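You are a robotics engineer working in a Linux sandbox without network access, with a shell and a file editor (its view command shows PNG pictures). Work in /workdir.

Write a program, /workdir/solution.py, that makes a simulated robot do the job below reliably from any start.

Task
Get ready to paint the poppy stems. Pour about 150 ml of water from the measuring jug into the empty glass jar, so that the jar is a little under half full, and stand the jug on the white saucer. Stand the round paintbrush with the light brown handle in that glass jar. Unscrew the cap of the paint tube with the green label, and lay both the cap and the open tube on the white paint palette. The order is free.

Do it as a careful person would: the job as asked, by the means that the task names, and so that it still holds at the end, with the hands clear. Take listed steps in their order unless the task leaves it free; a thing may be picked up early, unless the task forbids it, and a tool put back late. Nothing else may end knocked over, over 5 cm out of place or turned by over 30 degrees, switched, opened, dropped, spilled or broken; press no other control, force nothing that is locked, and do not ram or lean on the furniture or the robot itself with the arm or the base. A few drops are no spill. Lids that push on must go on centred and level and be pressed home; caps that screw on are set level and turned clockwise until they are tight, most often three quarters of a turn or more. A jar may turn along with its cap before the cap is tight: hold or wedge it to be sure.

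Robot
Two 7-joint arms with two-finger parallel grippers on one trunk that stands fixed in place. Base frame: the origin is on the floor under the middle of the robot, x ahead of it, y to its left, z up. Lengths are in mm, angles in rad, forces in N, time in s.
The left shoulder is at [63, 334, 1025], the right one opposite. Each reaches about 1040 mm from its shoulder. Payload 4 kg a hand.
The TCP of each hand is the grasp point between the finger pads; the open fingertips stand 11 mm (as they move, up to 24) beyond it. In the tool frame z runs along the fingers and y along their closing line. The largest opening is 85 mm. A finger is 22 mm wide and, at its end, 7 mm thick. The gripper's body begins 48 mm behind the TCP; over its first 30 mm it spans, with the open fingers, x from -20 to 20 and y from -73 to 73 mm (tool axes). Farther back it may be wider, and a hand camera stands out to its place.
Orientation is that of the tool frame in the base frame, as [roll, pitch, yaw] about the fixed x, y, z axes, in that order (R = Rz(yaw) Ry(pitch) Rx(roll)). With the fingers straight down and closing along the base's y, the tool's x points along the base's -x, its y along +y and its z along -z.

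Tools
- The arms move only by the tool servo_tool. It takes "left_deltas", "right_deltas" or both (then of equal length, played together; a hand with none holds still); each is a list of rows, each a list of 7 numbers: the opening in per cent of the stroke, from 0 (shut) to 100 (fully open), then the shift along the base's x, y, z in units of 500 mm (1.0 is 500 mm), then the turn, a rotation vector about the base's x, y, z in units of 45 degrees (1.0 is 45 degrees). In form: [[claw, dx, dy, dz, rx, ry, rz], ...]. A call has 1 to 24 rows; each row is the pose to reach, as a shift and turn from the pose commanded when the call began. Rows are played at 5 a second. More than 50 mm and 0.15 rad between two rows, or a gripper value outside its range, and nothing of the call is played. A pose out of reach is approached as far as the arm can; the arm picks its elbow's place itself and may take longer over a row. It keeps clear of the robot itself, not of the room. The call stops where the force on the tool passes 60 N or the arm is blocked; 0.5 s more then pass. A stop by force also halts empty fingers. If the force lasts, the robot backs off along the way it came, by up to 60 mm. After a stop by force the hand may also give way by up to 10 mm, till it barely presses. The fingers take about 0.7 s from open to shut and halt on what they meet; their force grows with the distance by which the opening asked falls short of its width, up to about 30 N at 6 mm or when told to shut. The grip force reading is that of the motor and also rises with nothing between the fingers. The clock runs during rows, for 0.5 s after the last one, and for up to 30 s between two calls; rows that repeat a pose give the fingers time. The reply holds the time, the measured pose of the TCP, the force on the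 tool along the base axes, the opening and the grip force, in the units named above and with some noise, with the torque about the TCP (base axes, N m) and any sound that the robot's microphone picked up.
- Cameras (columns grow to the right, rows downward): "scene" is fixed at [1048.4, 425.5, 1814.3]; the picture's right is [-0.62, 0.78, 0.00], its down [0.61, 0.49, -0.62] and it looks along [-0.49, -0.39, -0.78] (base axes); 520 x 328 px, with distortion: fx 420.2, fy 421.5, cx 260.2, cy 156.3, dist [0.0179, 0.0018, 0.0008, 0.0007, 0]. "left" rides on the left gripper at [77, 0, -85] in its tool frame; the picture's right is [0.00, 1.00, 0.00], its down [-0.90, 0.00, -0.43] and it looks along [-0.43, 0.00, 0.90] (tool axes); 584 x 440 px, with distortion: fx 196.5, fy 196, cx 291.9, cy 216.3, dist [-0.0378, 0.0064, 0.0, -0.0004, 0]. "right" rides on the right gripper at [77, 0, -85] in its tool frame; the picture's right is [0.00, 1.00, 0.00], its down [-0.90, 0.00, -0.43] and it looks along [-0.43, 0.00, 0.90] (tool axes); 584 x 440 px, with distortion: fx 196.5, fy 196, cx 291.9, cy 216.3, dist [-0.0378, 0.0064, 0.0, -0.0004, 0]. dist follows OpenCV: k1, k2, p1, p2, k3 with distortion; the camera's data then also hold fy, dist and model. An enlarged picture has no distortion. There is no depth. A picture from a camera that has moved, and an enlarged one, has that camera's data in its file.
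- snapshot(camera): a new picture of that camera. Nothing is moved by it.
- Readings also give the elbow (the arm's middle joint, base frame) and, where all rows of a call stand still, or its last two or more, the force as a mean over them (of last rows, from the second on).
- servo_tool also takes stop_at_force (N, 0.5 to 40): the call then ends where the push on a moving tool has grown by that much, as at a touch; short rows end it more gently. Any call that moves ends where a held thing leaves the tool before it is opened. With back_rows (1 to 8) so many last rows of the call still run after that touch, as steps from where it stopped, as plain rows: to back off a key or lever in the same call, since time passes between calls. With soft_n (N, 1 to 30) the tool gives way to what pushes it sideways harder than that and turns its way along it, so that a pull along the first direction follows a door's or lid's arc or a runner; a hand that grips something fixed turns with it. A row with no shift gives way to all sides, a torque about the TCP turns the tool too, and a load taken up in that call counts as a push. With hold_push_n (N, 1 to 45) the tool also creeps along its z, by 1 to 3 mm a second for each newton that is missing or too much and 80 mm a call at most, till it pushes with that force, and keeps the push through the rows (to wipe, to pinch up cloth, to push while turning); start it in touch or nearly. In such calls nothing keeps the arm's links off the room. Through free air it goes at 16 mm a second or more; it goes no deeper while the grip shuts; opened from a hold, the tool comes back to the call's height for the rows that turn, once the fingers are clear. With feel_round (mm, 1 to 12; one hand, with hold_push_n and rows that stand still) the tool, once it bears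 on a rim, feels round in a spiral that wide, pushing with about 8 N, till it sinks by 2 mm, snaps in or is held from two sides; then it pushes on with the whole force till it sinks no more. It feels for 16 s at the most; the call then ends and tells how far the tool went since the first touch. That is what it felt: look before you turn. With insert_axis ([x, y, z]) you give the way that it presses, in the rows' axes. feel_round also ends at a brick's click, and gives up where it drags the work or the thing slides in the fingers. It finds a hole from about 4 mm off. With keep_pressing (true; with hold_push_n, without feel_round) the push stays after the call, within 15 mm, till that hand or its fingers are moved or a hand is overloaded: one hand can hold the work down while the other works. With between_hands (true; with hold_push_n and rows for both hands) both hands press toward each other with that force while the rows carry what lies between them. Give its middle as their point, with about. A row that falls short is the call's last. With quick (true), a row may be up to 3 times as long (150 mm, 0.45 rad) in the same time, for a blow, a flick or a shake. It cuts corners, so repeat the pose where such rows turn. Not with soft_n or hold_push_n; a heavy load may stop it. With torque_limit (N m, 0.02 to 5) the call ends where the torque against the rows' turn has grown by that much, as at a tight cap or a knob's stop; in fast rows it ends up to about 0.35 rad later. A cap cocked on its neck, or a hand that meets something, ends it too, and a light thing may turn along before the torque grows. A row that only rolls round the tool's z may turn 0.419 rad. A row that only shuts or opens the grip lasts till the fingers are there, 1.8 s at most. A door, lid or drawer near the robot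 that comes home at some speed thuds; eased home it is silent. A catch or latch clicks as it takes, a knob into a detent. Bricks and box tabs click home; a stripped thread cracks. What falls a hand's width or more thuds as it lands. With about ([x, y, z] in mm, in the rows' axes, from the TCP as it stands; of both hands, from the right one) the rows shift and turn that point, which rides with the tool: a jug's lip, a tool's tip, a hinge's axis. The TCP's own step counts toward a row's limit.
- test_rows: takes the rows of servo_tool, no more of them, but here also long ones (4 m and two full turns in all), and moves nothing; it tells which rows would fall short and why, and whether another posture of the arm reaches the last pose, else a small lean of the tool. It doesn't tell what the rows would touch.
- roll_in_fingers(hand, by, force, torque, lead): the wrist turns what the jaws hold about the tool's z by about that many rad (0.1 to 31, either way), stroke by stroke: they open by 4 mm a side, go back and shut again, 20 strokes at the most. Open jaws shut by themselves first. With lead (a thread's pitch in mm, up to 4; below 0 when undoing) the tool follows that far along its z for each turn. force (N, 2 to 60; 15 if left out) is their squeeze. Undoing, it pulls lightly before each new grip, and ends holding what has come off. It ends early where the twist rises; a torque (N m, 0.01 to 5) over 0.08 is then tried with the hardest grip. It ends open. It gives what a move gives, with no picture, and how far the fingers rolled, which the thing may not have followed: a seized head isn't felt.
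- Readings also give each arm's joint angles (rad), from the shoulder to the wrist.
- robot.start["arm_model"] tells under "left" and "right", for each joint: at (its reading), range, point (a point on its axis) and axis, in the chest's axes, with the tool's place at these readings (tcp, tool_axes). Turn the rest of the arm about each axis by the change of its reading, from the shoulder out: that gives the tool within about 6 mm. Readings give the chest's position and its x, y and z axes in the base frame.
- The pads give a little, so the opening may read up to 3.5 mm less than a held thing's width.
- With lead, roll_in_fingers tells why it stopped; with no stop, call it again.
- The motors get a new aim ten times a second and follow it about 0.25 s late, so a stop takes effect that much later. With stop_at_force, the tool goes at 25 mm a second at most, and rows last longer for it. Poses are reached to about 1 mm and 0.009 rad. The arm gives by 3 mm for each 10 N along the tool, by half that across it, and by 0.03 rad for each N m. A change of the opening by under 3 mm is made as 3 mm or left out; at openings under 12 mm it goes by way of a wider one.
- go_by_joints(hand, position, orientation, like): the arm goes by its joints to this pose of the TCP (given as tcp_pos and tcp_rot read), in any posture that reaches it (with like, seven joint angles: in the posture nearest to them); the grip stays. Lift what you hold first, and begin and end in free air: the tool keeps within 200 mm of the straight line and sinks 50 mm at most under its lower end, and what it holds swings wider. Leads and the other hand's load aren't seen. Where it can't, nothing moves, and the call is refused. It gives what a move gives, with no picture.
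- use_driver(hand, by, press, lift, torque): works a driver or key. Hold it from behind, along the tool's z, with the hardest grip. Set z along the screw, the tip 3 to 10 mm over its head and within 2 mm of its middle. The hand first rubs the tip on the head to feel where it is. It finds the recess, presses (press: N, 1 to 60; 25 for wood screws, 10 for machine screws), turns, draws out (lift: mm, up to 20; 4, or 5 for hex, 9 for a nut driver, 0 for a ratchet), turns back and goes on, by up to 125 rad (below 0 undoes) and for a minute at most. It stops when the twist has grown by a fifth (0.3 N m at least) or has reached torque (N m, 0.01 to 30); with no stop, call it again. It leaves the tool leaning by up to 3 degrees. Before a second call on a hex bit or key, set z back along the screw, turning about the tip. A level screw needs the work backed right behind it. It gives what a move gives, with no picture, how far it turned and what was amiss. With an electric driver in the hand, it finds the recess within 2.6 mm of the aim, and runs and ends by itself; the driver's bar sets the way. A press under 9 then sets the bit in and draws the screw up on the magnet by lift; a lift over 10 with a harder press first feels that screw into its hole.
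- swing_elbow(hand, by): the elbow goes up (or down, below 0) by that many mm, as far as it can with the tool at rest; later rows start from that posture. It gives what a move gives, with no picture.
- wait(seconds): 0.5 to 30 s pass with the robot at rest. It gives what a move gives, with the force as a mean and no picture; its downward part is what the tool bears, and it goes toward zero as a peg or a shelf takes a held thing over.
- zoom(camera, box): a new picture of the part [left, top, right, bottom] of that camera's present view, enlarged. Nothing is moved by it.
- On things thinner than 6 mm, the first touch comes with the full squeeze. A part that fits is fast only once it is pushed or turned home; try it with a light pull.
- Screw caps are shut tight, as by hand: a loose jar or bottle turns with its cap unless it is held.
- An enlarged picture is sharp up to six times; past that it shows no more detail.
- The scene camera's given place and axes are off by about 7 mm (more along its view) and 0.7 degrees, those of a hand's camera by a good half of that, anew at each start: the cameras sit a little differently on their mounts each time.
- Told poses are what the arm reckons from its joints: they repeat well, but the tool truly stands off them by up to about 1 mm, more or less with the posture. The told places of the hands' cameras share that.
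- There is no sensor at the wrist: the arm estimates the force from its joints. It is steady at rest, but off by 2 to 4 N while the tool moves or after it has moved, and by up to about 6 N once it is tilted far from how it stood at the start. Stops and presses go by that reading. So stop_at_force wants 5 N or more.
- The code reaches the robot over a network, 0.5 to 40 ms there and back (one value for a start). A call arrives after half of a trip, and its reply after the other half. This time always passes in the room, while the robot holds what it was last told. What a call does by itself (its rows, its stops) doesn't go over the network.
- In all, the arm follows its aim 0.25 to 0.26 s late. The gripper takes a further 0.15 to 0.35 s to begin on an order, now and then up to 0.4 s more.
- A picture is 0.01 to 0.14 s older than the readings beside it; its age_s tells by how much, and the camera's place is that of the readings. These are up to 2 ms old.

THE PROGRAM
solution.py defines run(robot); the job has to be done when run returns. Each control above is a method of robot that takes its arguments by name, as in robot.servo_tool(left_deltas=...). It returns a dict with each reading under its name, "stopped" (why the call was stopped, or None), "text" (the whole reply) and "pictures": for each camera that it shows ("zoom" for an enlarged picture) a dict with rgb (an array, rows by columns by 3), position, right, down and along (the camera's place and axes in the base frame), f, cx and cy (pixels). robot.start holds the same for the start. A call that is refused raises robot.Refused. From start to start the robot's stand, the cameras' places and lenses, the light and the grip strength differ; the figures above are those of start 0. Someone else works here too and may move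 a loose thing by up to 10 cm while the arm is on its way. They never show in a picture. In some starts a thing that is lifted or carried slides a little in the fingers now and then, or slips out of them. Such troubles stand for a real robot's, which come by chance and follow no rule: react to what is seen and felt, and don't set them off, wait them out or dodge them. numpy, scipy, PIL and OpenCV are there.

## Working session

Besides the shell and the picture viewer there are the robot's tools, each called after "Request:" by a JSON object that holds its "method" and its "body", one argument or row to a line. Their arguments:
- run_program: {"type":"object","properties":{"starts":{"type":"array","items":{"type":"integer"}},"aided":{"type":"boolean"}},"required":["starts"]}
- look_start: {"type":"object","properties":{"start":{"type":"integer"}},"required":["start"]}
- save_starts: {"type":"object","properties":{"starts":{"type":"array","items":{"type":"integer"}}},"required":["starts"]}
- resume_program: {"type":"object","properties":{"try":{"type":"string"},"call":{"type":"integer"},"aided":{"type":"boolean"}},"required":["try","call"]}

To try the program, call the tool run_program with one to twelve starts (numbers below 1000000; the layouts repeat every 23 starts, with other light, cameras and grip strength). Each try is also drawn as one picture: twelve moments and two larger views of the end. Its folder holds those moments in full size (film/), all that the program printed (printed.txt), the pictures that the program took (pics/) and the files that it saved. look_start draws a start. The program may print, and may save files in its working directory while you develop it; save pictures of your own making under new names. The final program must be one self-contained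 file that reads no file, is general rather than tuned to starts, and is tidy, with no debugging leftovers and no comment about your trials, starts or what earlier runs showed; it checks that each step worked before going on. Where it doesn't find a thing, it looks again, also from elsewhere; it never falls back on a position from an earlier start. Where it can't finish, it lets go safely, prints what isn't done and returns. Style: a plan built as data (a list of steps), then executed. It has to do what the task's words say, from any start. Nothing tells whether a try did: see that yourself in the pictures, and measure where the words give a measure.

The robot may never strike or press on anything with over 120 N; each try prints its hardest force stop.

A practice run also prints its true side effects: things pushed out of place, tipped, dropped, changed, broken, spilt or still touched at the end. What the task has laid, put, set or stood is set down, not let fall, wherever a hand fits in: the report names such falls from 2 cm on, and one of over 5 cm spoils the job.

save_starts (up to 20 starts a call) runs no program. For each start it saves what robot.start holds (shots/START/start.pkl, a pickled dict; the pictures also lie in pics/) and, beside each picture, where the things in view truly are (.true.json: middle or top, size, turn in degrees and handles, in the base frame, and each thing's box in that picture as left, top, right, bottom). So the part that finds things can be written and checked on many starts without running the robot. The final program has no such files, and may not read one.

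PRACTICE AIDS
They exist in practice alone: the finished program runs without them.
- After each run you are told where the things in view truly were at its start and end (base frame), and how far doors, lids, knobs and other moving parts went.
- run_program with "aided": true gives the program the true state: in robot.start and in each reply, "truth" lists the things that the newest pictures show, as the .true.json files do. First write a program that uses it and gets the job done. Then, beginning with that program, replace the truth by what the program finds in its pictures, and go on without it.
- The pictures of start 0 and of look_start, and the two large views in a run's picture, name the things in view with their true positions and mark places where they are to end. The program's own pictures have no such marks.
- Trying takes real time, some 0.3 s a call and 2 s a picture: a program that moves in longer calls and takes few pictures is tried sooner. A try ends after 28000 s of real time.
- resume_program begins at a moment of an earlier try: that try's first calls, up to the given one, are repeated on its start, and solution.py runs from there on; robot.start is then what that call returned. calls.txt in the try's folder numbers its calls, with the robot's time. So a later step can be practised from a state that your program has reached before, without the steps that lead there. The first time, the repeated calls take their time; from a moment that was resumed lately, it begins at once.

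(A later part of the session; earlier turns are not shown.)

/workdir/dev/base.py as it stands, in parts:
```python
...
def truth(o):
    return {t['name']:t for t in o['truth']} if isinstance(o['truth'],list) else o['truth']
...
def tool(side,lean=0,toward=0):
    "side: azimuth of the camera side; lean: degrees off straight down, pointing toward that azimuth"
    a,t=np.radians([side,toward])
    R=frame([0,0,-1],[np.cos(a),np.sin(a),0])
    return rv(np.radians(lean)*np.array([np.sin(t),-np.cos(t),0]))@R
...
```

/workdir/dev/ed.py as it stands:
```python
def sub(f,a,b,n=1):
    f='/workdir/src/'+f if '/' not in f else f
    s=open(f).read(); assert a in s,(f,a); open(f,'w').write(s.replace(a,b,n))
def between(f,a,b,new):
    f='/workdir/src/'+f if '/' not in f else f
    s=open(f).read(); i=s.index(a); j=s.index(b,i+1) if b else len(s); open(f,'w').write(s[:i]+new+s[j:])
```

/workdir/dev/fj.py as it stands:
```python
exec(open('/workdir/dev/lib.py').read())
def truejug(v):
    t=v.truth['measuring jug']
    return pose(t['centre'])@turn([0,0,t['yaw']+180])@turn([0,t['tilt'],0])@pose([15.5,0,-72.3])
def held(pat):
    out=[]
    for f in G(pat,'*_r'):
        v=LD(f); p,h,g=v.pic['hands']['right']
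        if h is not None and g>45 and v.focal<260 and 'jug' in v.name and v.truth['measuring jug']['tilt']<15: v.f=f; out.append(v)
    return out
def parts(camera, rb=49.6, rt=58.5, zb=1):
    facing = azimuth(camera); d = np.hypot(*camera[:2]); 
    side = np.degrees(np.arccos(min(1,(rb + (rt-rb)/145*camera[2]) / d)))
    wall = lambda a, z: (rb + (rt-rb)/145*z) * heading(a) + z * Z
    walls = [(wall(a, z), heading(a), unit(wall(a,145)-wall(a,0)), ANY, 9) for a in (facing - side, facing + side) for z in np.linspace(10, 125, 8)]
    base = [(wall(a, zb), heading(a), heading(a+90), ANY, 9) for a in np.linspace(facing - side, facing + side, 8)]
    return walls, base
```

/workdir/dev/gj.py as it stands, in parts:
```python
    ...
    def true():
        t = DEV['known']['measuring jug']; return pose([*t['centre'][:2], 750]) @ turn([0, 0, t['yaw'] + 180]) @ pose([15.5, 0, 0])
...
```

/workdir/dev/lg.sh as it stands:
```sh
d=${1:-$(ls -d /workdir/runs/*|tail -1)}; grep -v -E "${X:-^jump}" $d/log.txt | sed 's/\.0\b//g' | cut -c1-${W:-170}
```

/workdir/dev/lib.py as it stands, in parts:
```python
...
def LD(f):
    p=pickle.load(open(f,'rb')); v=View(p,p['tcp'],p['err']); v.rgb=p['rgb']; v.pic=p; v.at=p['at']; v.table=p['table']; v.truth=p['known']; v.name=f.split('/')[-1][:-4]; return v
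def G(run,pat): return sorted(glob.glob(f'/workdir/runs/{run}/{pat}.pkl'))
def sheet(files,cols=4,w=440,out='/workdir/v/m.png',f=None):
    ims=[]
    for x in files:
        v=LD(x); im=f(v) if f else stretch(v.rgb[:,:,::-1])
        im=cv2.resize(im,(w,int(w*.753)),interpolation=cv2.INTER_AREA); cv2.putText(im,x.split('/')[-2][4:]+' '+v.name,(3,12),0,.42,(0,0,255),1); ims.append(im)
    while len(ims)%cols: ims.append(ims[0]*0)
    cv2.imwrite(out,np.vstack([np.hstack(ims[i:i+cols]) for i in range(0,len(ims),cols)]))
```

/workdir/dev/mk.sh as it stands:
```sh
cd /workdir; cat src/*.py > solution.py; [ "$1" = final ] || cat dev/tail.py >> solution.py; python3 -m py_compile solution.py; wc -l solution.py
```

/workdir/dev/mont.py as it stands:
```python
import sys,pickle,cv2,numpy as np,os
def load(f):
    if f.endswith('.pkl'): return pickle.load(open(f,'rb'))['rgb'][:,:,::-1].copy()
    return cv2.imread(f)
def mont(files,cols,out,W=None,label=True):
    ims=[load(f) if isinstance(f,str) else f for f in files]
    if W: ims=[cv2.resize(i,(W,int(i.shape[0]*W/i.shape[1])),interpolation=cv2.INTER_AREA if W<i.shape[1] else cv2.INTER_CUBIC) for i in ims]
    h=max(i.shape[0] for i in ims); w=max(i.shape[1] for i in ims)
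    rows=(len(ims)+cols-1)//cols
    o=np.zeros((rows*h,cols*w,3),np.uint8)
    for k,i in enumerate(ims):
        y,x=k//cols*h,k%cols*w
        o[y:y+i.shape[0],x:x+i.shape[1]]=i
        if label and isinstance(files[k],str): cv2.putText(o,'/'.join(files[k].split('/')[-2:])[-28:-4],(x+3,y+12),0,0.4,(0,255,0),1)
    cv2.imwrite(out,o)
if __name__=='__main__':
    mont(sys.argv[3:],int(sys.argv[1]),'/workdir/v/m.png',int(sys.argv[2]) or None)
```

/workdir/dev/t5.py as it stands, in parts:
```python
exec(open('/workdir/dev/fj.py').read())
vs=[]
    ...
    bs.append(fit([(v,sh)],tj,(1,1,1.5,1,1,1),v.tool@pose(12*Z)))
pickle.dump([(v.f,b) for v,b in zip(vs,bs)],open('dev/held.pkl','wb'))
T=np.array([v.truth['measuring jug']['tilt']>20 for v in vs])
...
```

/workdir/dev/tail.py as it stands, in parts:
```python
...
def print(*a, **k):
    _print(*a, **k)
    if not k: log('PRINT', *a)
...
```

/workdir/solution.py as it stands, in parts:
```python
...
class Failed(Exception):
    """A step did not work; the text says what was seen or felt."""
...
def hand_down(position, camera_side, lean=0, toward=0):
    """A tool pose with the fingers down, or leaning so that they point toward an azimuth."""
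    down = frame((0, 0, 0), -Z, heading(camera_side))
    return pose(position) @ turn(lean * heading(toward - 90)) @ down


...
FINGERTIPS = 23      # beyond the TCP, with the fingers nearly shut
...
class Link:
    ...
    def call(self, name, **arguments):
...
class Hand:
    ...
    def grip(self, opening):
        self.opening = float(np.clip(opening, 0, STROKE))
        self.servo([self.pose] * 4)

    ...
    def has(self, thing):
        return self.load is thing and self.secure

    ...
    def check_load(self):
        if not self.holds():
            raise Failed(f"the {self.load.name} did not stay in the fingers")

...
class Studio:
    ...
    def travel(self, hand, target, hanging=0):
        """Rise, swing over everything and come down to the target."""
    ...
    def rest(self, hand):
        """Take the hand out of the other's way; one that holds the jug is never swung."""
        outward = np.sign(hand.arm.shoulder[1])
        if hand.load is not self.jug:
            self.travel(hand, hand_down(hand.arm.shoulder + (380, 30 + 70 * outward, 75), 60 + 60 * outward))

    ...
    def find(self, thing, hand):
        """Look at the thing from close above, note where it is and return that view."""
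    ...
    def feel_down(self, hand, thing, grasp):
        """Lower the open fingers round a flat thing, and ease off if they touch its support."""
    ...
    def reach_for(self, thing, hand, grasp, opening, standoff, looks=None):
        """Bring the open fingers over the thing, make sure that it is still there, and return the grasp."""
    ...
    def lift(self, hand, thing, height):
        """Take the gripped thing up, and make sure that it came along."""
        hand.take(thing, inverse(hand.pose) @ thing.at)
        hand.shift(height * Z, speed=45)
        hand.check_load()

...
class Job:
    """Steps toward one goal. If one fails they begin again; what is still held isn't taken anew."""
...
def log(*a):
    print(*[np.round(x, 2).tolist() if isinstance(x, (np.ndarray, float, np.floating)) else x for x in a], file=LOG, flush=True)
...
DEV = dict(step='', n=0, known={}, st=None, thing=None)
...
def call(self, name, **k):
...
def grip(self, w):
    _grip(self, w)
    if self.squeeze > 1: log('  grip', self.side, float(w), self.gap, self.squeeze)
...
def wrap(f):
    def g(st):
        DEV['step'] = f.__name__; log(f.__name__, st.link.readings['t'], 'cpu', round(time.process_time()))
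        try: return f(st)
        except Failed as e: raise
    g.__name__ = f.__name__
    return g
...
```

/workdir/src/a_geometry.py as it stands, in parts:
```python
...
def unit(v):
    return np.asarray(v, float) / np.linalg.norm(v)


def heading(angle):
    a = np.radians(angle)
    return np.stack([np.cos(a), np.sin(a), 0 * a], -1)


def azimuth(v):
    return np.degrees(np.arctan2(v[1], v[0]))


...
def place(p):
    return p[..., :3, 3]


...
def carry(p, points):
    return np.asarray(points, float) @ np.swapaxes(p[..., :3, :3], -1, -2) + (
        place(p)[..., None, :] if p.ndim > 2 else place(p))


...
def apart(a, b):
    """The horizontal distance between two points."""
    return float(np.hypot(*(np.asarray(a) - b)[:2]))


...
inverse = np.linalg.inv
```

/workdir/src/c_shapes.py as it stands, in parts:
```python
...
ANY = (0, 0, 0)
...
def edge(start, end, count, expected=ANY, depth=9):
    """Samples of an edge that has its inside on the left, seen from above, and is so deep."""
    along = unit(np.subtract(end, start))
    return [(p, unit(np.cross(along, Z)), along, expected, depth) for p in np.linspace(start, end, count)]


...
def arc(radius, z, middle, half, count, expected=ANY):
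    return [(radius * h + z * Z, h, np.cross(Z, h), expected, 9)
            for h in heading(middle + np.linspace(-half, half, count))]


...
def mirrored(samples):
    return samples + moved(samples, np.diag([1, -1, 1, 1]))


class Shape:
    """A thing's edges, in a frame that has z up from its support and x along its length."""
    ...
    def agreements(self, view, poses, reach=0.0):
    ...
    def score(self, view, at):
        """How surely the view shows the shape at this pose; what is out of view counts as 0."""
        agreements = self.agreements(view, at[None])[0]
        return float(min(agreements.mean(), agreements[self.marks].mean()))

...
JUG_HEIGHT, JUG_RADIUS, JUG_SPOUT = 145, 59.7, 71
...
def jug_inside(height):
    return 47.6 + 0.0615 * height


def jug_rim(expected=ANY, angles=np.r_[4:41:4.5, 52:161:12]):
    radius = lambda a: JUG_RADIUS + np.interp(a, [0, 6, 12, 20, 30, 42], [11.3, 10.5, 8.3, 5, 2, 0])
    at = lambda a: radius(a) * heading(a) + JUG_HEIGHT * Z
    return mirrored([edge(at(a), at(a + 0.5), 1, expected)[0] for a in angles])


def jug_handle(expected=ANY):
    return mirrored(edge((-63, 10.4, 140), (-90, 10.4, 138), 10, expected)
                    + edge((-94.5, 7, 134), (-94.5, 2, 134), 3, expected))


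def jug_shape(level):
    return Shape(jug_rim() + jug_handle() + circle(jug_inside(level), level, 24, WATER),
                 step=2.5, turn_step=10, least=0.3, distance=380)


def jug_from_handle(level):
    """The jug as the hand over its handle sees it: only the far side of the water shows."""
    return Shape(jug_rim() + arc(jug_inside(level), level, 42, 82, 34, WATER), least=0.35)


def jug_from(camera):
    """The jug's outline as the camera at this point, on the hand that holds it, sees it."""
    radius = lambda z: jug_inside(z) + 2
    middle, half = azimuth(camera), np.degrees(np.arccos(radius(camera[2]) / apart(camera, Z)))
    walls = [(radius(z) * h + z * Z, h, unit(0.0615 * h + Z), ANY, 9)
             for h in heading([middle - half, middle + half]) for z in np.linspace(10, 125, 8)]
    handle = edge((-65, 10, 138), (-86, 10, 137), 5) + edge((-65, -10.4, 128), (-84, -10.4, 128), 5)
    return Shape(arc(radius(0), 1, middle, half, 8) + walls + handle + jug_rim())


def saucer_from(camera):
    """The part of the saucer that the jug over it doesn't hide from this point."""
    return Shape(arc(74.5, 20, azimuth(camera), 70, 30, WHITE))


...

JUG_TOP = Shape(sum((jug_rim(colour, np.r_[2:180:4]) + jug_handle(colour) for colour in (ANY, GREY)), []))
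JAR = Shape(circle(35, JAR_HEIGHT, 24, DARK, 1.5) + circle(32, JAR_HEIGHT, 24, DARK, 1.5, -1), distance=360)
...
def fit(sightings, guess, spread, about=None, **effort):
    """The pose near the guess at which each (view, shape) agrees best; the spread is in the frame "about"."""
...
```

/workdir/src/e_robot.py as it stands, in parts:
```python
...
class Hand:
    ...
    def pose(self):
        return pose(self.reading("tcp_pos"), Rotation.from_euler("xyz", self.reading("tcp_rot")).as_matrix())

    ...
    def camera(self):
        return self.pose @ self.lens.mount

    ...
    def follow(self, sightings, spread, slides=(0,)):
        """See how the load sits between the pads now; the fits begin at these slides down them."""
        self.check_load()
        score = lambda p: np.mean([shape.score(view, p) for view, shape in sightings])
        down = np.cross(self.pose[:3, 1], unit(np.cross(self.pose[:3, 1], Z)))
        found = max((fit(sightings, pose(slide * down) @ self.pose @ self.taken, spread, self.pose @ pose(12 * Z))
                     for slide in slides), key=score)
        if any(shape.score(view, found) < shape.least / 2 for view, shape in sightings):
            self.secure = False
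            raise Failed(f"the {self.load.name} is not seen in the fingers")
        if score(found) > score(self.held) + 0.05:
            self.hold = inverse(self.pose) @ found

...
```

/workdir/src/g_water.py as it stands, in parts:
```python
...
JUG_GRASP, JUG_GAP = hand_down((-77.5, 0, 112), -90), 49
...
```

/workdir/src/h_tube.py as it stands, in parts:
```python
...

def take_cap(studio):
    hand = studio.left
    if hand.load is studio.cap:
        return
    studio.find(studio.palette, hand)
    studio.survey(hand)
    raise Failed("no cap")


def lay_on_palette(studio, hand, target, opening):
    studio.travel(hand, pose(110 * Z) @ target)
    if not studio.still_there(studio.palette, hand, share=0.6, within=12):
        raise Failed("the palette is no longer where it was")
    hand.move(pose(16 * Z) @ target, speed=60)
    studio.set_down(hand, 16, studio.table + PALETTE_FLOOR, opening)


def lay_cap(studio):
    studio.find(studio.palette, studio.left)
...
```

```bash
cd /workdir; cat > dev/t6.py <<'E'
exec(open('/workdir/dev/fj.py').read())
D=pickle.load(open('dev/held.pkl','rb')); vs=[LD(f) for f,_ in D]; bs=[b for _,b in D]
T=np.array([v.truth['measuring jug']['tilt']>20 for v in vs])
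ang=np.arange(-180,180,6)
out=[]
for R,zz in ((59.7,145),(58.7,145),(57.5,145)):
    rad=lambda a: R + np.interp(abs(a), [0, 6, 12, 20, 30, 42], [11.3, 10.5, 8.3, 5, 2, 0])
    at=lambda a: rad(a)*heading(a)+zz*Z
    sh=Shape([edge(at(a),at(a+.5),1)[0] for a in ang])
    A=np.array([sh.agreements(v,b[None])[0] for v,b in zip(vs,bs)])
    B=np.array([sh.agreements(v,b@pose(-np.array([6,9,12,18,24])[:,None]*Z)).mean(0) for v,b in zip(vs,bs)])
    out+=[A[~T].mean(0),B[~T].mean(0),A[T].mean(0),B[T].mean(0)]
for a,r in zip(ang,np.array(out).T): print(a,r[:4],r[4:8:2],r[8::2])
E
python3 dev/t6.py
```

```text
-180 [0.49 0.25 0.26 0.35] [0.41 0.6 ] [0.37 0.42]
-174 [0.31 0.23 0.67 0.05] [0.32 0.64] [0.28 0.44]
-168 [0.39 0.2  0.68 0.12] [0.53 0.74] [0.49 0.54]
-162 [0.42 0.08 0.67 0.09] [0.56 0.73] [0.48 0.5 ]
-156 [ 0.25 -0.03  0.55  0.03] [0.36 0.62] [0.34 0.2 ]
-150 [ 0.18 -0.1   0.09 -0.05] [0.15 0.15] [ 0.06 -0.24]
-144 [ 0.25 -0.    0.3  -0.03] [0.19 0.31] [0.1  0.01]
-138 [0.29 0.02 0.42 0.01] [0.28 0.54] [0.19 0.26]
-132 [0.32 0.02 0.35 0.01] [0.38 0.57] [0.27 0.34]
-126 [ 0.24 -0.02  0.19  0.02] [0.29 0.46] [0.1  0.33]
-120 [ 0.26 -0.01  0.04  0.03] [0.32 0.38] [0.16 0.15]
-114 [0.3  0.03 0.18 0.02] [0.38 0.57] [0.18 0.34]
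-108 [0.3  0.12 0.14 0.08] [0.42 0.41] [0.23 0.25]
-102 [0.29 0.19 0.21 0.23] [0.44 0.53] [0.37 0.41]
-96 [ 0.35  0.25 -0.05  0.25] [0.48 0.45] [0.39 0.57]
-90 [0.39 0.29 0.51 0.43] [0.43 0.37] [0.35 0.32]
-84 [0.4  0.32 0.48 0.38] [0.47 0.45] [0.33 0.21]
-78 [0.18 0.33 0.33 0.33] [0.26 0.41] [0.23 0.18]
-72 [0.17 0.3  0.32 0.4 ] [0.13 0.26] [0.13 0.17]
-66 [0.13 0.16 0.1  0.26] [0.12 0.16] [0.07 0.14]
-60 [0.1  0.12 0.06 0.09] [0.07 0.1 ] [0.04 0.08]
-54 [0.09 0.12 0.09 0.1 ] [0.07 0.09] [0.04 0.09]
-48 [0.08 0.04 0.   0.01] [0.05 0.01] [0.04 0.09]
-42 [0.08 0.04 0.   0.03] [0.07 0.  ] [0.03 0.02]
-36 [ 0.06  0.03  0.   -0.02] [0.04 0.  ] [0.01 0.  ]
-30 [0.06 0.01 0.   0.  ] [0.07 0.  ] [0.06 0.  ]
-24 [ 0.05  0.02  0.   -0.01] [0.08 0.  ] [0.07 0.  ]
-18 [ 0.07  0.04  0.   -0.01] [0.07 0.  ] [0.07 0.  ]
-12 [ 0.05  0.02  0.   -0.01] [0.01 0.  ] [-0.01  0.  ]
-6 [ 0.02 -0.04  0.    0.  ] [0.03 0.  ] [0.03 0.  ]
0 [-0.02 -0.05  0.01 -0.06] [-0.    0.02] [-0.01  0.01]
6 [ 0.05 -0.12  0.05 -0.12] [ 0.04 -0.  ] [ 0.08 -0.05]
12 [ 0.14 -0.11 -0.09 -0.33] [ 0.12 -0.08] [ 0.14 -0.21]
18 [ 0.4  -0.09  0.02 -0.22] [ 0.39 -0.01] [ 0.31 -0.11]
24 [ 0.44 -0.12 -0.32 -0.18] [ 0.46 -0.23] [ 0.27 -0.16]
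30 [ 0.43 -0.09  0.12 -0.12] [0.31 0.1 ] [ 0.24 -0.04]
36 [ 0.45 -0.1   0.16 -0.18] [0.25 0.03] [ 0.23 -0.2 ]
42 [ 0.33 -0.1   0.07 -0.21] [ 0.31 -0.16] [ 0.18 -0.31]
48 [-0.12 -0.25 -0.12 -0.33] [-0.14 -0.26] [-0.2  -0.38]
54 [-0.14 -0.28 -0.4  -0.35] [-0.14 -0.4 ] [-0.18 -0.42]
60 [-0.13 -0.17 -0.18 -0.14] [-0.13 -0.13] [-0.17 -0.09]
66 [-0.19 -0.25 -0.24 -0.2 ] [-0.21 -0.29] [-0.25 -0.26]
72 [-0.17 -0.23 -0.2  -0.25] [-0.18 -0.2 ] [-0.21 -0.18]
78 [-0.19 -0.21 -0.34 -0.28] [-0.19 -0.33] [-0.19 -0.3 ]
84 [-0.16 -0.15 -0.2  -0.11] [-0.17 -0.2 ] [-0.16 -0.18]
90 [-0.17 -0.08 -0.11 -0.06] [-0.11 -0.09] [-0.18 -0.02]
96 [ 0.24 -0.07  0.15 -0.1 ] [0.12 0.06] [0.12 0.04]
102 [ 0.41 -0.08  0.53 -0.05] [0.33 0.48] [0.32 0.21]
108 [ 0.28 -0.06  0.38 -0.07] [0.18 0.31] [0.2  0.18]
114 [ 0.    0.02 -0.01  0.04] [-0.01  0.04] [-0.02 -0.08]
120 [0.08 0.03 0.04 0.03] [ 0.03 -0.01] [ 0.02 -0.01]
126 [-0.    0.05 -0.17  0.06] [ 0.05 -0.05] [0.04 0.05]
132 [0.08 0.06 0.19 0.05] [0.1  0.15] [0.06 0.22]
138 [0.03 0.1  0.01 0.08] [0.01 0.05] [ 0.03 -0.02]
144 [ 0.13  0.18 -0.01  0.13] [0.06 0.1 ] [0.1  0.07]
150 [0.22 0.33 0.06 0.25] [0.09 0.08] [0.21 0.16]
156 [0.41 0.42 0.11 0.4 ] [0.19 0.31] [0.27 0.32]
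162 [0.75 0.42 0.55 0.51] [0.7  0.68] [0.51 0.49]
168 [0.74 0.3  0.55 0.55] [0.69 0.59] [0.55 0.46]
174 [0.68 0.22 0.5  0.5 ] [0.64 0.55] [0.46 0.34]
```

```bash
cd /workdir; cat > dev/t7.py <<'E'
exec(open('/workdir/dev/fj.py').read())
D=pickle.load(open('dev/held.pkl','rb')); vs=[LD(f) for f,_ in D]; bs=[b for _,b in D]
T=np.array([v.truth['measuring jug']['tilt']>20 for v in vs])
def rim(angles,R=59.2):
    rad=lambda a: R + np.interp(abs(a), [0, 6, 12, 20, 30, 42], [11.3, 10.5, 8.3, 5, 2, 0])
    at=lambda a: rad(a)*heading(a)+145*Z
    return [edge(at(a),at(a+.5),1)[0] for a in angles]
def mk(camera,nb,nw,angles,hd):
    radius = lambda z: jug_inside(z) + 2
    middle, half = azimuth(camera), np.degrees(np.arccos(radius(camera[2]) / apart(camera, Z)))
    walls = [(radius(z) * h + z * Z, h, unit(0.0615 * h + Z), ANY, 9) for h in heading([middle - half, middle + half]) for z in np.linspace(10, 125, nw)]
    handle = edge((-65, 8.3, 138), (-80, 8.3, 138), hd) + edge((-80, -11, 133),(-65, -11, 133), hd) if hd else []
    return Shape(arc(radius(0), 1, middle, half, nb) + walls + handle + rim(angles))
a1=np.r_[16:43:4,96:109:6,162:277:6]
a2=np.r_[16:43:3,96:109:6,162:260:4]
V={'V0':jug_from,'V1':lambda c:mk(c,12,4,a1,5),'V2':lambda c:mk(c,16,4,a2,8),'V3':lambda c:mk(c,20,6,a1,10),'V4':lambda c:mk(c,12,4,a2,0)}
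import sys
for n in sys.argv[1:]:
    R=[]
    for v,b in zip(vs,bs):
        sh=V[n](carry(inverse(b),place(v.camera))); tz=lambda p:place(inverse(p)@v.tool)[2]
        base=v.tool@inverse(JUG_GRASP)
        fs=[fit([(v,sh)],base@pose(-s*Z),(1.5,1,4,1.5,1.5,1),v.tool@pose(12*Z),tries=200) for s in (0,10,20,30)]
        sc=np.array([sh.score(v,f) for f in fs]); dz=np.array([tz(f)-tz(b) for f in fs])
        good=abs(dz)<4; k=sc.argmax(); tj=truejug(v)
        e=inverse(tj)@fs[k]
        R.append((sc[good].max() if good.any() else 0, sc[~good].max() if (~good).any() else 0, dz[k], np.degrees(np.arccos(min(1,fs[k][2,2])))-v.truth['measuring jug']['tilt'],tz(fs[k])-tz(tj)))
    R=np.array(R); m=R[:,0]-R[:,1]
    print(n,'true',R[T,0].mean().round(2),R[~T,0].mean().round(2),'min',R[:,0].min().round(2),'margin tilt',np.sort(m[T])[:5],'up',np.sort(m[~T])[:6],'mean',m.mean().round(3),'pitch',R[T,3].mean().round(1),R[T,3].std().round(2),'z',R[:,4].mean().round(1),R[:,4].std().round(1),flush=True)
E
(python3 dev/t7.py V0 V1 V4 & python3 dev/t7.py V2 V3; wait)
```

```text
V0 true 0.33 0.38 min 0.29 margin tilt [0.   0.03 0.04 0.04 0.05] up [-0.04 -0.    0.01  0.02  0.02  0.02] mean 0.071 pitch 0.3 0.53 z 0.3 3.7
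V2 true 0.49 0.55 min 0.0 margin tilt [0.17 0.19 0.2  0.21 0.22] up [-0.47 -0.02  0.12  0.13  0.15  0.16] mean 0.239 pitch 0.3 0.47 z -0.2 1.6
V1 true 0.52 0.55 min 0.0 margin tilt [0.17 0.17 0.17 0.17 0.18] up [-0.47 -0.04  0.05  0.09  0.1   0.13] mean 0.213 pitch 0.5 0.39 z -0.2 1.7
V3 true 0.51 0.55 min 0.0 margin tilt [0.17 0.18 0.18 0.18 0.18] up [-0.5  -0.03 -0.03  0.09  0.1   0.12] mean 0.199 pitch 0.4 0.34 z -0.2 1.7
V4 true 0.51 0.53 min 0.0 margin tilt [-0.04  0.08  0.14  0.17  0.18] up [-0.58 -0.47 -0.01  0.03  0.03  0.11] mean 0.195 pitch 0.5 0.57 z -0.2 2.2
```

```bash
cd /workdir; sed -i 's|^    R=np.array(R); m=R\[:,0\]-R\[:,1\]|    R=np.array(R); m=R[:,0]-R[:,1]\n    for i in np.argsort(m)[:4]: print(D[i][0][14:],R[i])|' dev/t7.py; python3 dev/t7.py V2
```

```text
036_start3/030_take_jug_r.pkl [ 0.    0.47 -6.44 -2.62 -6.19]
036_start31/033_bring_jug_to_jar_r.pkl [0.54 0.56 4.64 0.34 2.29]
036_start31/068_take_jug_r.pkl [ 0.49  0.37 -0.18  0.17 -2.3 ]
036_start24/030_take_jug_r.pkl [ 0.51  0.37  0.12 -0.85  0.94]
V2 true 0.49 0.55 min 0.0 margin tilt [0.17 0.19 0.2  0.21 0.22] up [-0.47 -0.02  0.12  0.13  0.15  0.16] mean 0.239 pitch 0.3 0.47 z -0.2 1.6
```

```bash
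cd /workdir; cat dev/ed.py; cat > dev/e1.py <<'E'
exec(open('/workdir/dev/ed.py').read())
f='src/c_shapes.py'
between(f,'def jug_rim(','def jug_handle(','''def jug_rim(angles, expected=ANY):
    radius = lambda a: JUG_RADIUS + np.interp(min(a, 360 - a), [0, 6, 12, 20, 30, 42], [11.3, 10.5, 8.3, 5, 2, 0])
    at = lambda a: radius(a) * heading(a) + JUG_HEIGHT * Z
    return [edge(at(a), at(a + 0.5), 1, expected)[0] for a in angles]


''')
sub(f,'''def jug_shape(level):
    return Shape(jug_rim() +''','''JUG_RIM = mirrored(jug_rim(np.r_[4:41:4.5, 52:161:12]))


def jug_shape(level):
    return Shape(JUG_RIM +''')
sub(f,'Shape(jug_rim() + arc(','Shape(JUG_RIM + arc(')
between(f,'def jug_from(camera)','def saucer_from','''def jug_from(camera):
    """As much of the jug's outline as the camera at this point, on the hand that holds it, sees."""
    radius = lambda z: jug_inside(z) + 2
    middle, half = azimuth(camera), np.degrees(np.arccos(radius(camera[2]) / apart(camera, Z)))
    walls = [(radius(z) * h + z * Z, h, unit(0.0615 * h + Z), ANY, 9)
             for h in heading([middle - half, middle + half]) for z in np.linspace(10, 125, 4)]
    handle = edge((-65, 8.3, 138), (-80, 8.3, 138), 8) + edge((-80, -11, 133), (-65, -11, 133), 8)
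    return Shape(arc(radius(0), 1, middle, half, 16) + walls + handle + jug_rim(np.r_[16:43:3, 96:109:6, 162:260:4]))


''')
sub(f,'sum((jug_rim(colour, np.r_[2:180:4]) + jug_handle(colour)','sum((jug_rim(np.r_[2:360:4], colour) + jug_handle(colour)')
sub('src/e_robot.py','score(self.held) + 0.05','score(self.held) + 0.08')
E
python3 dev/e1.py; python3 dev/t7.py V0
```

```text
def sub(f,a,b,n=1):
    f='/workdir/src/'+f if '/' not in f else f
    s=open(f).read(); assert a in s,(f,a); open(f,'w').write(s.replace(a,b,n))
def between(f,a,b,new):
    f='/workdir/src/'+f if '/' not in f else f
    s=open(f).read(); i=s.index(a); j=s.index(b,i+1) if b else len(s); open(f,'w').write(s[:i]+new+s[j:])
036_start3/030_take_jug_r.pkl [ 0.    0.47 -5.59 -2.63 -5.34]
036_start31/053_stand_jug_r.pkl [ 0.57  0.49  0.12 -0.29 -1.44]
036_start31/068_take_jug_r.pkl [ 0.49  0.37  0.03  0.29 -2.09]
036_start3/048_stand_jug_r.pkl [ 0.51  0.35 -2.38 -0.29 -1.2 ]
V0 true 0.49 0.55 min 0.0 margin tilt [0.17 0.19 0.19 0.2  0.21] up [-0.47  0.08  0.13  0.16  0.16  0.16] mean 0.229 pitch 0.5 0.5 z -0.3 1.5
```

```bash
cd /workdir; ls runs/038_start31 | grep -v pkl; ls shots/31 shots/31/pics; cat > dev/t8.py <<'E'
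import glob,pickle,json,numpy as np,re,os
for d in sorted(glob.glob('runs/03[3-8]_*')):
    s=d.split('start')[1]
    fs=glob.glob(f'shots/{s}/**/*.true.json',recursive=True)
    T={}
    for f in fs:
        j=json.load(open(f)); j=j if isinstance(j,list) else j.get('things',j)
        for t in j: T.setdefault(t['name'],[]).append(t['centre'])
    out=set()
    for f in sorted(glob.glob(d+'/0*.pkl'))[:13]:
        for t in pickle.load(open(f,'rb')).get('truth') or []:
            if t['name'] in T:
                e=min(np.linalg.norm(np.subtract(t['centre'],c)) for c in T[t['name']])
                if e>6 and 'cap' not in t['name']: out.add((t['name'],round(e)))
    print(d,len(T),out)
E
python3 dev/t8.py
```

```text
calls.txt
film
film.png
log.txt
pics
printed.txt
solution.py
shots/31:
pics
start.pkl

shots/31/pics:
000_left.json
000_left.png
000_left.true.json
000_right.json
000_right.png
000_right.true.json
000_scene.json
000_scene.png
000_scene.true.json
runs/033_start14 16 set()
runs/033_start15 9 set()
runs/033_start16 15 set()
runs/033_start17 8 set()
runs/033_start18 16 set()
runs/033_start19 16 set()
runs/034_start20 15 set()
runs/034_start21 9 set()
runs/034_start22 10 set()
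runs/034_start23 7 set()
runs/034_start24 9 set()
runs/034_start25 6 set()
runs/034_start26 9 set()
runs/034_start27 14 set()
runs/034_start28 16 set()
runs/034_start29 8 set()
runs/035_start24 9 set()
runs/035_start3 10 set()
runs/035_start30 8 set()
runs/036_start24 9 set()
runs/036_start3 10 set()
runs/036_start30 8 set()
runs/036_start31 9 set()
runs/037_start14 16 set()
runs/037_start16 15 set()
runs/037_start3 10 set()
runs/037_start30 8 set()
runs/038_start24 9 set()
runs/038_start3 10 set()
runs/038_start30 8 set()
runs/038_start31 9 set()
```

```bash
cd /workdir; cat > dev/e2.py <<'E'
exec(open('/workdir/dev/ed.py').read())
between('h_tube.py','def take_cap(','def lay_on_palette','''def take_cap(studio):
    """Pick the cap up if it is not, or no longer, in the left hand."""
    hand, cap = studio.left, studio.cap
    if hand.has(cap):
        return
    studio.rest(studio.right)
    studio.find(cap, hand)
    cap.at = pose(place(cap.at))
    grasp = hand_down(FINGERTIPS * Z, azimuth(place(cap.at) - hand.arm.shoulder))
    studio.reach_for(cap, hand, grasp, 26, 70)
    studio.feel_down(hand, cap, grasp)
    hand.grip(0)
    if not 9 < hand.gap < 15:
        raise Failed(f"the fingers closed to {hand.gap} mm, not on the cap")
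    studio.lift(hand, cap, 40)


''')
E
python3 dev/e2.py; cat > dev/x_dropcap.py <<'E'

def drop_cap(studio):
    h = studio.left
    if DEV.get('dropped'): return
    DEV['dropped'] = 1
    k = int(studio.link.robot.start['right_tcp_pos'][0] * 10) % 3
    if k: studio.travel(h, hand_down((560, 130 if k == 1 else 350, 940), 0))
    log('drop', k, place(h.pose))
    h.grip(30); h.grip(0); studio.link.call('wait', seconds=3); h.check_load()
PLAN = [PLAN[0], PLAN[4], Job("cap", (wrap(take_cap), wrap(drop_cap), wrap(lay_cap)), (wrap(check_cap),)), Job('x', ())]
ATTEMPTS = 3
E
bash dev/mk.sh; cat dev/x_dropcap.py >> solution.py
```

```text
1434 solution.py
```

Request:
{"method": "run_program", "body": {
  "starts": [0,4,11,14],
  "aided": true
}}

```text
start 0: the program ran to its end; ended at 288 s after 88 calls; force stops 0; side effects: none; picture: runs/039_start0/film.png
truly, at the start (base frame, mm): measuring jug middle [580.0, -295.0, 822.0], turned -90.0 degrees; glass jar middle [640.0, -160.0, 802.0], turned -90.0 degrees; saucer middle [780.0, -410.0, 760.0], turned -90.0 degrees; round paintbrush middle [578.0, -26.0, 769.0], turned 168.0 degrees; sap green paint tube middle [511.0, -143.0, 757.0], turned 1.0 degrees; paint palette middle [517.0, 366.0, 765.0], turned -84.0 degrees
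truly, at the end (base frame, mm): measuring jug middle [580.0, -295.0, 822.0], turned -90.0 degrees; glass jar middle [640.0, -160.0, 802.0], turned -90.0 degrees; saucer middle [780.0, -410.0, 760.0], turned -90.0 degrees; round paintbrush middle [578.0, -26.0, 769.0], turned 168.0 degrees; sap green paint tube middle [511.0, -147.0, 757.0], turned 1.0 degrees; paint palette middle [517.0, 366.0, 765.0], turned -84.0 degrees; palette lid middle [516.0, 362.0, 754.0], turned -84.0 degrees; tube cap middle [560.0, 354.0, 766.0], turned 108.0 degrees; pencil sketch middle [564.0, 641.0, 750.0], its own corners [[447.0, 780.0, 751.0], [472.0, 484.0, 750.0], [681.0, 502.0, 750.0], [656.0, 798.0, 750.0]], 100% lying open
truly, parts that move: poppy page turns from 0 (shut) to 160 (open) degrees: -0 at the start, -0 to -0 on the way, -0 at the end; bamboo slats turns from 62 (shut) to 0 (open) degrees: 62.3 at the start, 62.3 to 62.3 on the way, 62.3 at the end
drop_cap: the cap did not stay in the fingers
take_cap: a finger came down on something beside the cap
take_cap: a finger came down on something beside the cap
Not done: cap

start 4: the program ran to its end; ended at 360 s after 121 calls; force stops 0; side effects: none; picture: runs/039_start4/film.png
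truly, at the start (base frame, mm): measuring jug middle [530.0, -345.0, 822.0], turned -90.0 degrees; glass jar middle [590.0, -210.0, 802.0], turned -90.0 degrees; saucer middle [730.0, -460.0, 760.0], turned -90.0 degrees; round paintbrush middle [528.0, -76.0, 769.0], turned 168.0 degrees; sap green paint tube middle [461.0, -193.0, 757.0], turned 1.0 degrees; paint palette middle [467.0, 316.0, 765.0], turned -84.0 degrees; tube cap middle [460.0, -154.0, 759.0], turned 1.0 degrees; poppy page middle [539.0, 19.0, 765.0], turned to -0.0 degrees (shut 0.0, open 160.0); sketchbook middle [533.0, 30.0, 761.0], turned -61.0 degrees; poppy study card middle [700.0, -280.0, 750.0], turned -86.0 degrees
truly, at the end (base frame, mm): measuring jug middle [530.0, -345.0, 822.0], turned -90.0 degrees; glass jar middle [590.0, -210.0, 802.0], turned -90.0 degrees; saucer middle [730.0, -460.0, 760.0], turned -90.0 degrees; round paintbrush middle [528.0, -76.0, 769.0], turned 168.0 degrees; sap green paint tube middle [462.0, -195.0, 757.0], turned 2.0 degrees; paint palette middle [467.0, 316.0, 765.0], turned -84.0 degrees; palette lid middle [466.0, 312.0, 754.0], turned -84.0 degrees; pencil sketch middle [514.0, 591.0, 750.0], its own corners [[397.0, 730.0, 751.0], [422.0, 434.0, 750.0], [631.0, 452.0, 750.0], [606.0, 748.0, 750.0]], 100% lying open; poppy study card middle [700.0, -280.0, 750.0], turned -86.0 degrees
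truly, parts that move: poppy page turns from 0 (shut) to 160 (open) degrees: -0 at the start, -0 to -0 on the way, -0 at the end; brass hook turns from 0 (shut) to 80 (open) degrees: 80 at the start, 80 to 80 on the way, 80 at the end; bamboo slats turns from 62 (shut) to 0 (open) degrees: 62.3 at the start, 62.3 to 62.3 on the way, 62.3 at the end; bamboo slats turns from 30 (shut) to 0 (open) degrees: 2.3 at the start, 2.3 to 2.3 on the way, 2.3 at the end; wooden paint box lid turns from 0 (shut) to 112 (open) degrees: 112 at the start, 112 to 112 on the way, 112 at the end
drop_cap: the cap did not stay in the fingers
take_cap: the cap was not found
take_cap: the cap was not found
Not done: cap

start 11: the program ran to its end; ended at 357 s after 116 calls; force stops 0; side effects: none; picture: runs/039_start11/film.png
truly, at the start (base frame, mm): measuring jug middle [530.0, -295.0, 822.0], turned -90.0 degrees; glass jar middle [590.0, -160.0, 802.0], turned -90.0 degrees; saucer middle [730.0, -410.0, 760.0], turned -90.0 degrees; round paintbrush middle [528.0, -26.0, 769.0], turned 168.0 degrees; sap green paint tube middle [461.0, -143.0, 757.0], turned 1.0 degrees; paint palette middle [467.0, 366.0, 765.0], turned -84.0 degrees; poppy page middle [539.0, 69.0, 765.0], turned to -0.0 degrees (shut 0.0, open 160.0); sketchbook middle [533.0, 80.0, 761.0], turned -61.0 degrees; tube cap middle [460.0, -104.0, 759.0], turned 1.0 degrees
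truly, at the end (base frame, mm): measuring jug middle [530.0, -295.0, 822.0], turned -90.0 degrees; glass jar middle [590.0, -160.0, 802.0], turned -90.0 degrees; saucer middle [730.0, -410.0, 760.0], turned -90.0 degrees; round paintbrush middle [528.0, -26.0, 769.0], turned 168.0 degrees; sap green paint tube middle [462.0, -145.0, 757.0], turned 1.0 degrees; paint palette middle [467.0, 366.0, 765.0], turned -84.0 degrees; palette lid middle [466.0, 362.0, 754.0], turned -84.0 degrees; pencil sketch middle [514.0, 641.0, 750.0], its own corners [[397.0, 780.0, 751.0], [422.0, 484.0, 750.0], [631.0, 502.0, 750.0], [606.0, 798.0, 750.0]], 100% lying open; terracotta water pot middle [695.0, 280.0, 795.0], turned -90.0 degrees
truly, parts that move: poppy page turns from 0 (shut) to 160 (open) degrees: -0 at the start, -0 to -0 on the way, -0 at the end; bamboo slats turns from 62 (shut) to 0 (open) degrees: 62.3 at the start, 62.3 to 62.3 on the way, 62.3 at the end; bamboo slats turns from 115 (shut) to 0 (open) degrees: 115.5 at the start, 115.5 to 115.5 on the way, 115.5 at the end; bamboo slats turns from 30 (shut) to 0 (open) degrees: 2.3 at the start, 2.3 to 2.3 on the way, 2.3 at the end; bamboo slats turns from 30 (shut) to 0 (open) degrees: -0 at the start, -0 to -0 on the way, -0 at the end; wooden paint box lid turns from 0 (shut) to 112 (open) degrees: 112 at the start, 112 to 112 on the way, 112 at the end
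drop_cap: the cap did not stay in the fingers
take_cap: the cap was not found
take_cap: the cap was not found
Not done: cap

start 14: the program ran to its end; ended at 304 s after 102 calls; force stops 0; side effects: none; picture: runs/039_start14/film.png
truly, at the start (base frame, mm): measuring jug middle [530.0, -345.0, 822.0], turned -90.0 degrees; glass jar middle [590.0, -210.0, 802.0], turned -90.0 degrees; saucer middle [730.0, -460.0, 760.0], turned -90.0 degrees; round paintbrush middle [528.0, -76.0, 769.0], turned 168.0 degrees; sap green paint tube middle [461.0, -193.0, 757.0], turned 1.0 degrees; paint palette middle [467.0, 316.0, 765.0], turned -84.0 degrees; poppy page middle [539.0, 19.0, 765.0], turned to -0.0 degrees (shut 0.0, open 160.0); sketchbook middle [533.0, 30.0, 761.0], turned -61.0 degrees; violet paint tube middle [712.0, 125.0, 760.0], turned 6.0 degrees; terracotta water pot middle [695.0, 230.0, 795.0], turned -90.0 degrees; cobalt blue paint tube middle [739.0, 128.0, 765.0], turned -41.0 degrees; mauve paint tube middle [748.0, 105.0, 767.0], turned -51.0 degrees; orange paint tube middle [737.0, 55.0, 754.0], turned -82.0 degrees; tube cap middle [754.0, 83.0, 760.0], turned 97.0 degrees; wooden paint box middle [749.0, 124.0, 765.0], turned -84.0 degrees; lemon yellow paint tube middle [752.0, 44.0, 757.0], turned -80.0 degrees
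truly, at the end (base frame, mm): measuring jug middle [530.0, -345.0, 822.0], turned -90.0 degrees; glass jar middle [590.0, -210.0, 802.0], turned -90.0 degrees; saucer middle [730.0, -460.0, 760.0], turned -90.0 degrees; round paintbrush middle [528.0, -76.0, 769.0], turned 168.0 degrees; sap green paint tube middle [461.0, -195.0, 757.0], turned 1.0 degrees; paint palette middle [467.0, 316.0, 765.0], turned -84.0 degrees; tube cap middle [521.0, 354.0, 766.0], turned 119.0 degrees; palette lid middle [466.0, 312.0, 754.0], turned -84.0 degrees; pencil sketch middle [514.0, 591.0, 750.0], its own corners [[397.0, 730.0, 751.0], [422.0, 434.0, 750.0], [631.0, 452.0, 750.0], [606.0, 748.0, 750.0]], 100% lying open; poppy study card middle [700.0, -280.0, 750.0], turned -86.0 degrees
truly, parts that move: poppy page turns from 0 (shut) to 160 (open) degrees: -0 at the start, -0 to -0 on the way, -0 at the end; brass hook turns from 0 (shut) to 80 (open) degrees: 80 at the start, 80 to 80 on the way, 80 at the end; bamboo slats turns from 62 (shut) to 0 (open) degrees: 62.3 at the start, 62.3 to 62.3 on the way, 62.3 at the end; bamboo slats turns from 115 (shut) to 0 (open) degrees: 115.5 at the start, 115.5 to 115.5 on the way, 115.5 at the end; bamboo slats turns from 30 (shut) to 0 (open) degrees: 2.3 at the start, 2.3 to 2.3 on the way, 2.3 at the end
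drop_cap: the cap did not stay in the fingers
All done.
```

```bash
cd /workdir; for s in 0 4 11 14; do echo == $s; bash dev/lg.sh runs/039_start$s | sed -n '/^drop_cap/,$p' | cut -c1-150| head -32; done; python3 - <<'E'
exec(open('/workdir/dev/lib.py').read())
sheet(G('039_start0','*take_cap*')[:4]+G('039_start4','*take_cap*')[:8]+G('039_start11','*take_cap*')[:4],cols=4,w=470)
E
```

```text
== 0
drop_cap 198.7 cpu 37
drop 2 [560.2, 350.2, 940]
  inhand 212.1 e cap [-0, -4, 174] z 766 108 0 gap 30.4 0
  grip left 0 0 24.4
PRINT drop_cap: the cap did not stay in the fingers
take_cap 219.3 cpu 37
  see 014_take_cap_l cap True 0.66 shift 3.7 err [-0.5  2.1 -2.6] -0
  see 015_take_cap_l cap True 0.75 shift 0.9 err [-0.4  3.1  7.9] -0
  stop 240.5 in row 7 (left hand): the force on the tool changed  [558.7, 352.8, 784.3]
PRINT take_cap: a finger came down on something beside the cap
take_cap 241.8 cpu 38
  see 016_take_cap_l cap True 0.65 shift 0.2 err [-0.7  2.1  2.4] -0
  see 017_take_cap_l cap True 0.7 shift 0.5 err [-0.4  2.6  8.4] -0
  stop 256.3 in row 7 (left hand): the force on the tool changed  [558.2, 352.5, 784.6]
PRINT take_cap: a finger came down on something beside the cap
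  inhand 269.1  tube [-14, 0, 14] z 757 1 86 gap 19.9 3.9
  stop 269.1 in row 19 (right hand): the force on the tool change [512.1, -138.7, 775.2]
PRINT Not done: cap
== 4
drop_cap 200.7 cpu 37
drop 0 [516.5, 114.9, 993.6]
  inhand 202.4 e cap [-226, 52, 106] z 771 -120 180 gap 29.6 0.1
  grip left 0 0 20.8
PRINT drop_cap: the cap did not stay in the fingers
take_cap 207.8 cpu 37
  see 014_take_cap_l cap False 0.02 shift 3.8 err [101.1 -85.5   5. ] -0
  see 016_take_cap_l cap False 0.49 shift 9.2 err [-43.8 -17.1  24.7] 0
  see 017_take_cap_l cap False 0.46 shift 0.4 err [ 86.1 -46.5  -6.3] 0
  see 022_take_cap_l cap False 0.21 shift 4.8 err [-333.2  -47.1   -9.1] 0
  see 023_take_cap_l cap False 0.3 shift 3.7 err [-320.1  -20.8  -12.2] 0
PRINT take_cap: the cap was not found
take_cap 278 cpu 43
  see 024_take_cap_l cap False 0.21 shift 19.7 err [ 93.  -63.6  13.8] -0
  see 026_take_cap_l cap False 0.49 shift 11.2 err [-42.6 -16.9  21.8] 0
  see 027_take_cap_l cap False 0.44 shift 0.3 err [ 85.8 -46.3  -2.8] 0
  see 032_take_cap_l cap False 0.27 shift 4.8 err [-295.4  -28.4   -8.5] 0
  see 033_take_cap_l cap False 0.25 shift 3.9 err [-289.7  -23.4  -10. ] 0
PRINT take_cap: the cap was not found
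  stop 342 in row 19 (right hand): the force on the tool change [465.1, -185.6, 779]
PRINT Not done: cap
== 11
drop_cap 198.7 cpu 37
drop 0 [512, 120.1, 993.8]
  inhand 200.4 e cap [-167, 112, 102] z 771 65 180 gap 30.3 0
  grip left 0 0 30.4
PRINT drop_cap: the cap did not stay in the fingers
take_cap 205.8 cpu 37
  inhand 213.5  tube [-16, -1, 16] z 1083 -87 112 gap 20 5
  see 014_take_cap_l cap False 0.02 shift 4.4 err [-48.3  11.2   2.7] 0
  see 016_take_cap_l cap False 0.35 shift 8.5 err [ 78.5 159.1   6.6] -0
  see 017_take_cap_l cap False 0.51 shift 10.7 err [130.8 -54.   21.2] -0
  see 022_take_cap_l cap False 0.28 shift 4.9 err [377.1 -68.6  -7.6] -0
  see 023_take_cap_l cap False 0.24 shift 5.3 err [380.7 -68.3  -7.9] -0
PRINT take_cap: the cap was not found
take_cap 273.6 cpu 43
  see 024_take_cap_l cap False 0.07 shift 21 err [-58.4 -12.    2.7] 0
  see 026_take_cap_l cap False 0.33 shift 11.9 err [ 78.2 159.2   8.4] -0
  see 027_take_cap_l cap False 0.52 shift 10.7 err [130.5 -53.9  22.9] -0
  see 032_take_cap_l cap False 0.3 shift 5.3 err [376.4 -68.7  -4. ] -0
  see 033_take_cap_l cap False 0.28 shift 4.8 err [381.7 -67.3 -10.2] -0
PRINT take_cap: the cap was not found
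  stop 338.8 in row 19 (right hand): the force on the tool change [464.2, -136.5, 778.2]
PRINT Not done: cap
== 14
drop_cap 197.9 cpu 38
drop 2 [560.4, 350.5, 940.3]
  inhand 211.1 e cap [-3, 0, 174] z 766 121 0 gap 30.4 0
  grip left 0 0 30.2
PRINT drop_cap: the cap did not stay in the fingers
take_cap 218.2 cpu 38
  see 014_take_cap_l cap True 0.74 shift 3.4 err [-1.3  0.6  9.5] -0
  see 015_take_cap_l cap True 0.76 shift 1 err [-1.4  1.7 11.2] -0
  stop 240.4 in row 6 (left hand): the force on the tool changed  [557.6, 349.9, 784.6]
  grip left 0 13.3 42
  inhand 244.9 e cap [-0, 0, 20] z 806 121 0 gap 13.3 42.1
drop_cap 244.9 cpu 38
lay_cap 244.9 cpu 38
  see 016_lay_cap_l palette True 0.41 shift 3.6 err [ 2.8 -0.4  1.4] 0
  see 017_lay_cap_l palette True 0.26 shift 3.4 err [5.9 1.1 1.4] 0
  stop 256.6 in row 9 (left hand): the force on the tool changed  [521.4, 354.1, 785.7]
check_cap 261.1 cpu 39
  see 018_check_cap_l palette True 0.42 shift 0.2 err [ 2.9 -0.6  1.4] 0
  see 019_check_cap_l cap True 0.84 shift 1.1 err [-0.7  0.4  3.9] -0
check_cap 267.5 cpu 39
  see 020_check_cap_l palette True 0.41 shift 0.3 err [ 3.1 -0.4  1.4] 0.1
  see 021_check_cap_l cap True 0.84 shift 0.3 err [-0.5  0.4  2.9] -0
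  inhand 285.1  tube [-17, 0, 15] z 757 1 87 gap 19.7 3.1
  stop 285.1 in row 19 (right hand): the force on the tool change [462.8, -184.4, 776.9]
PRINT All done.
```

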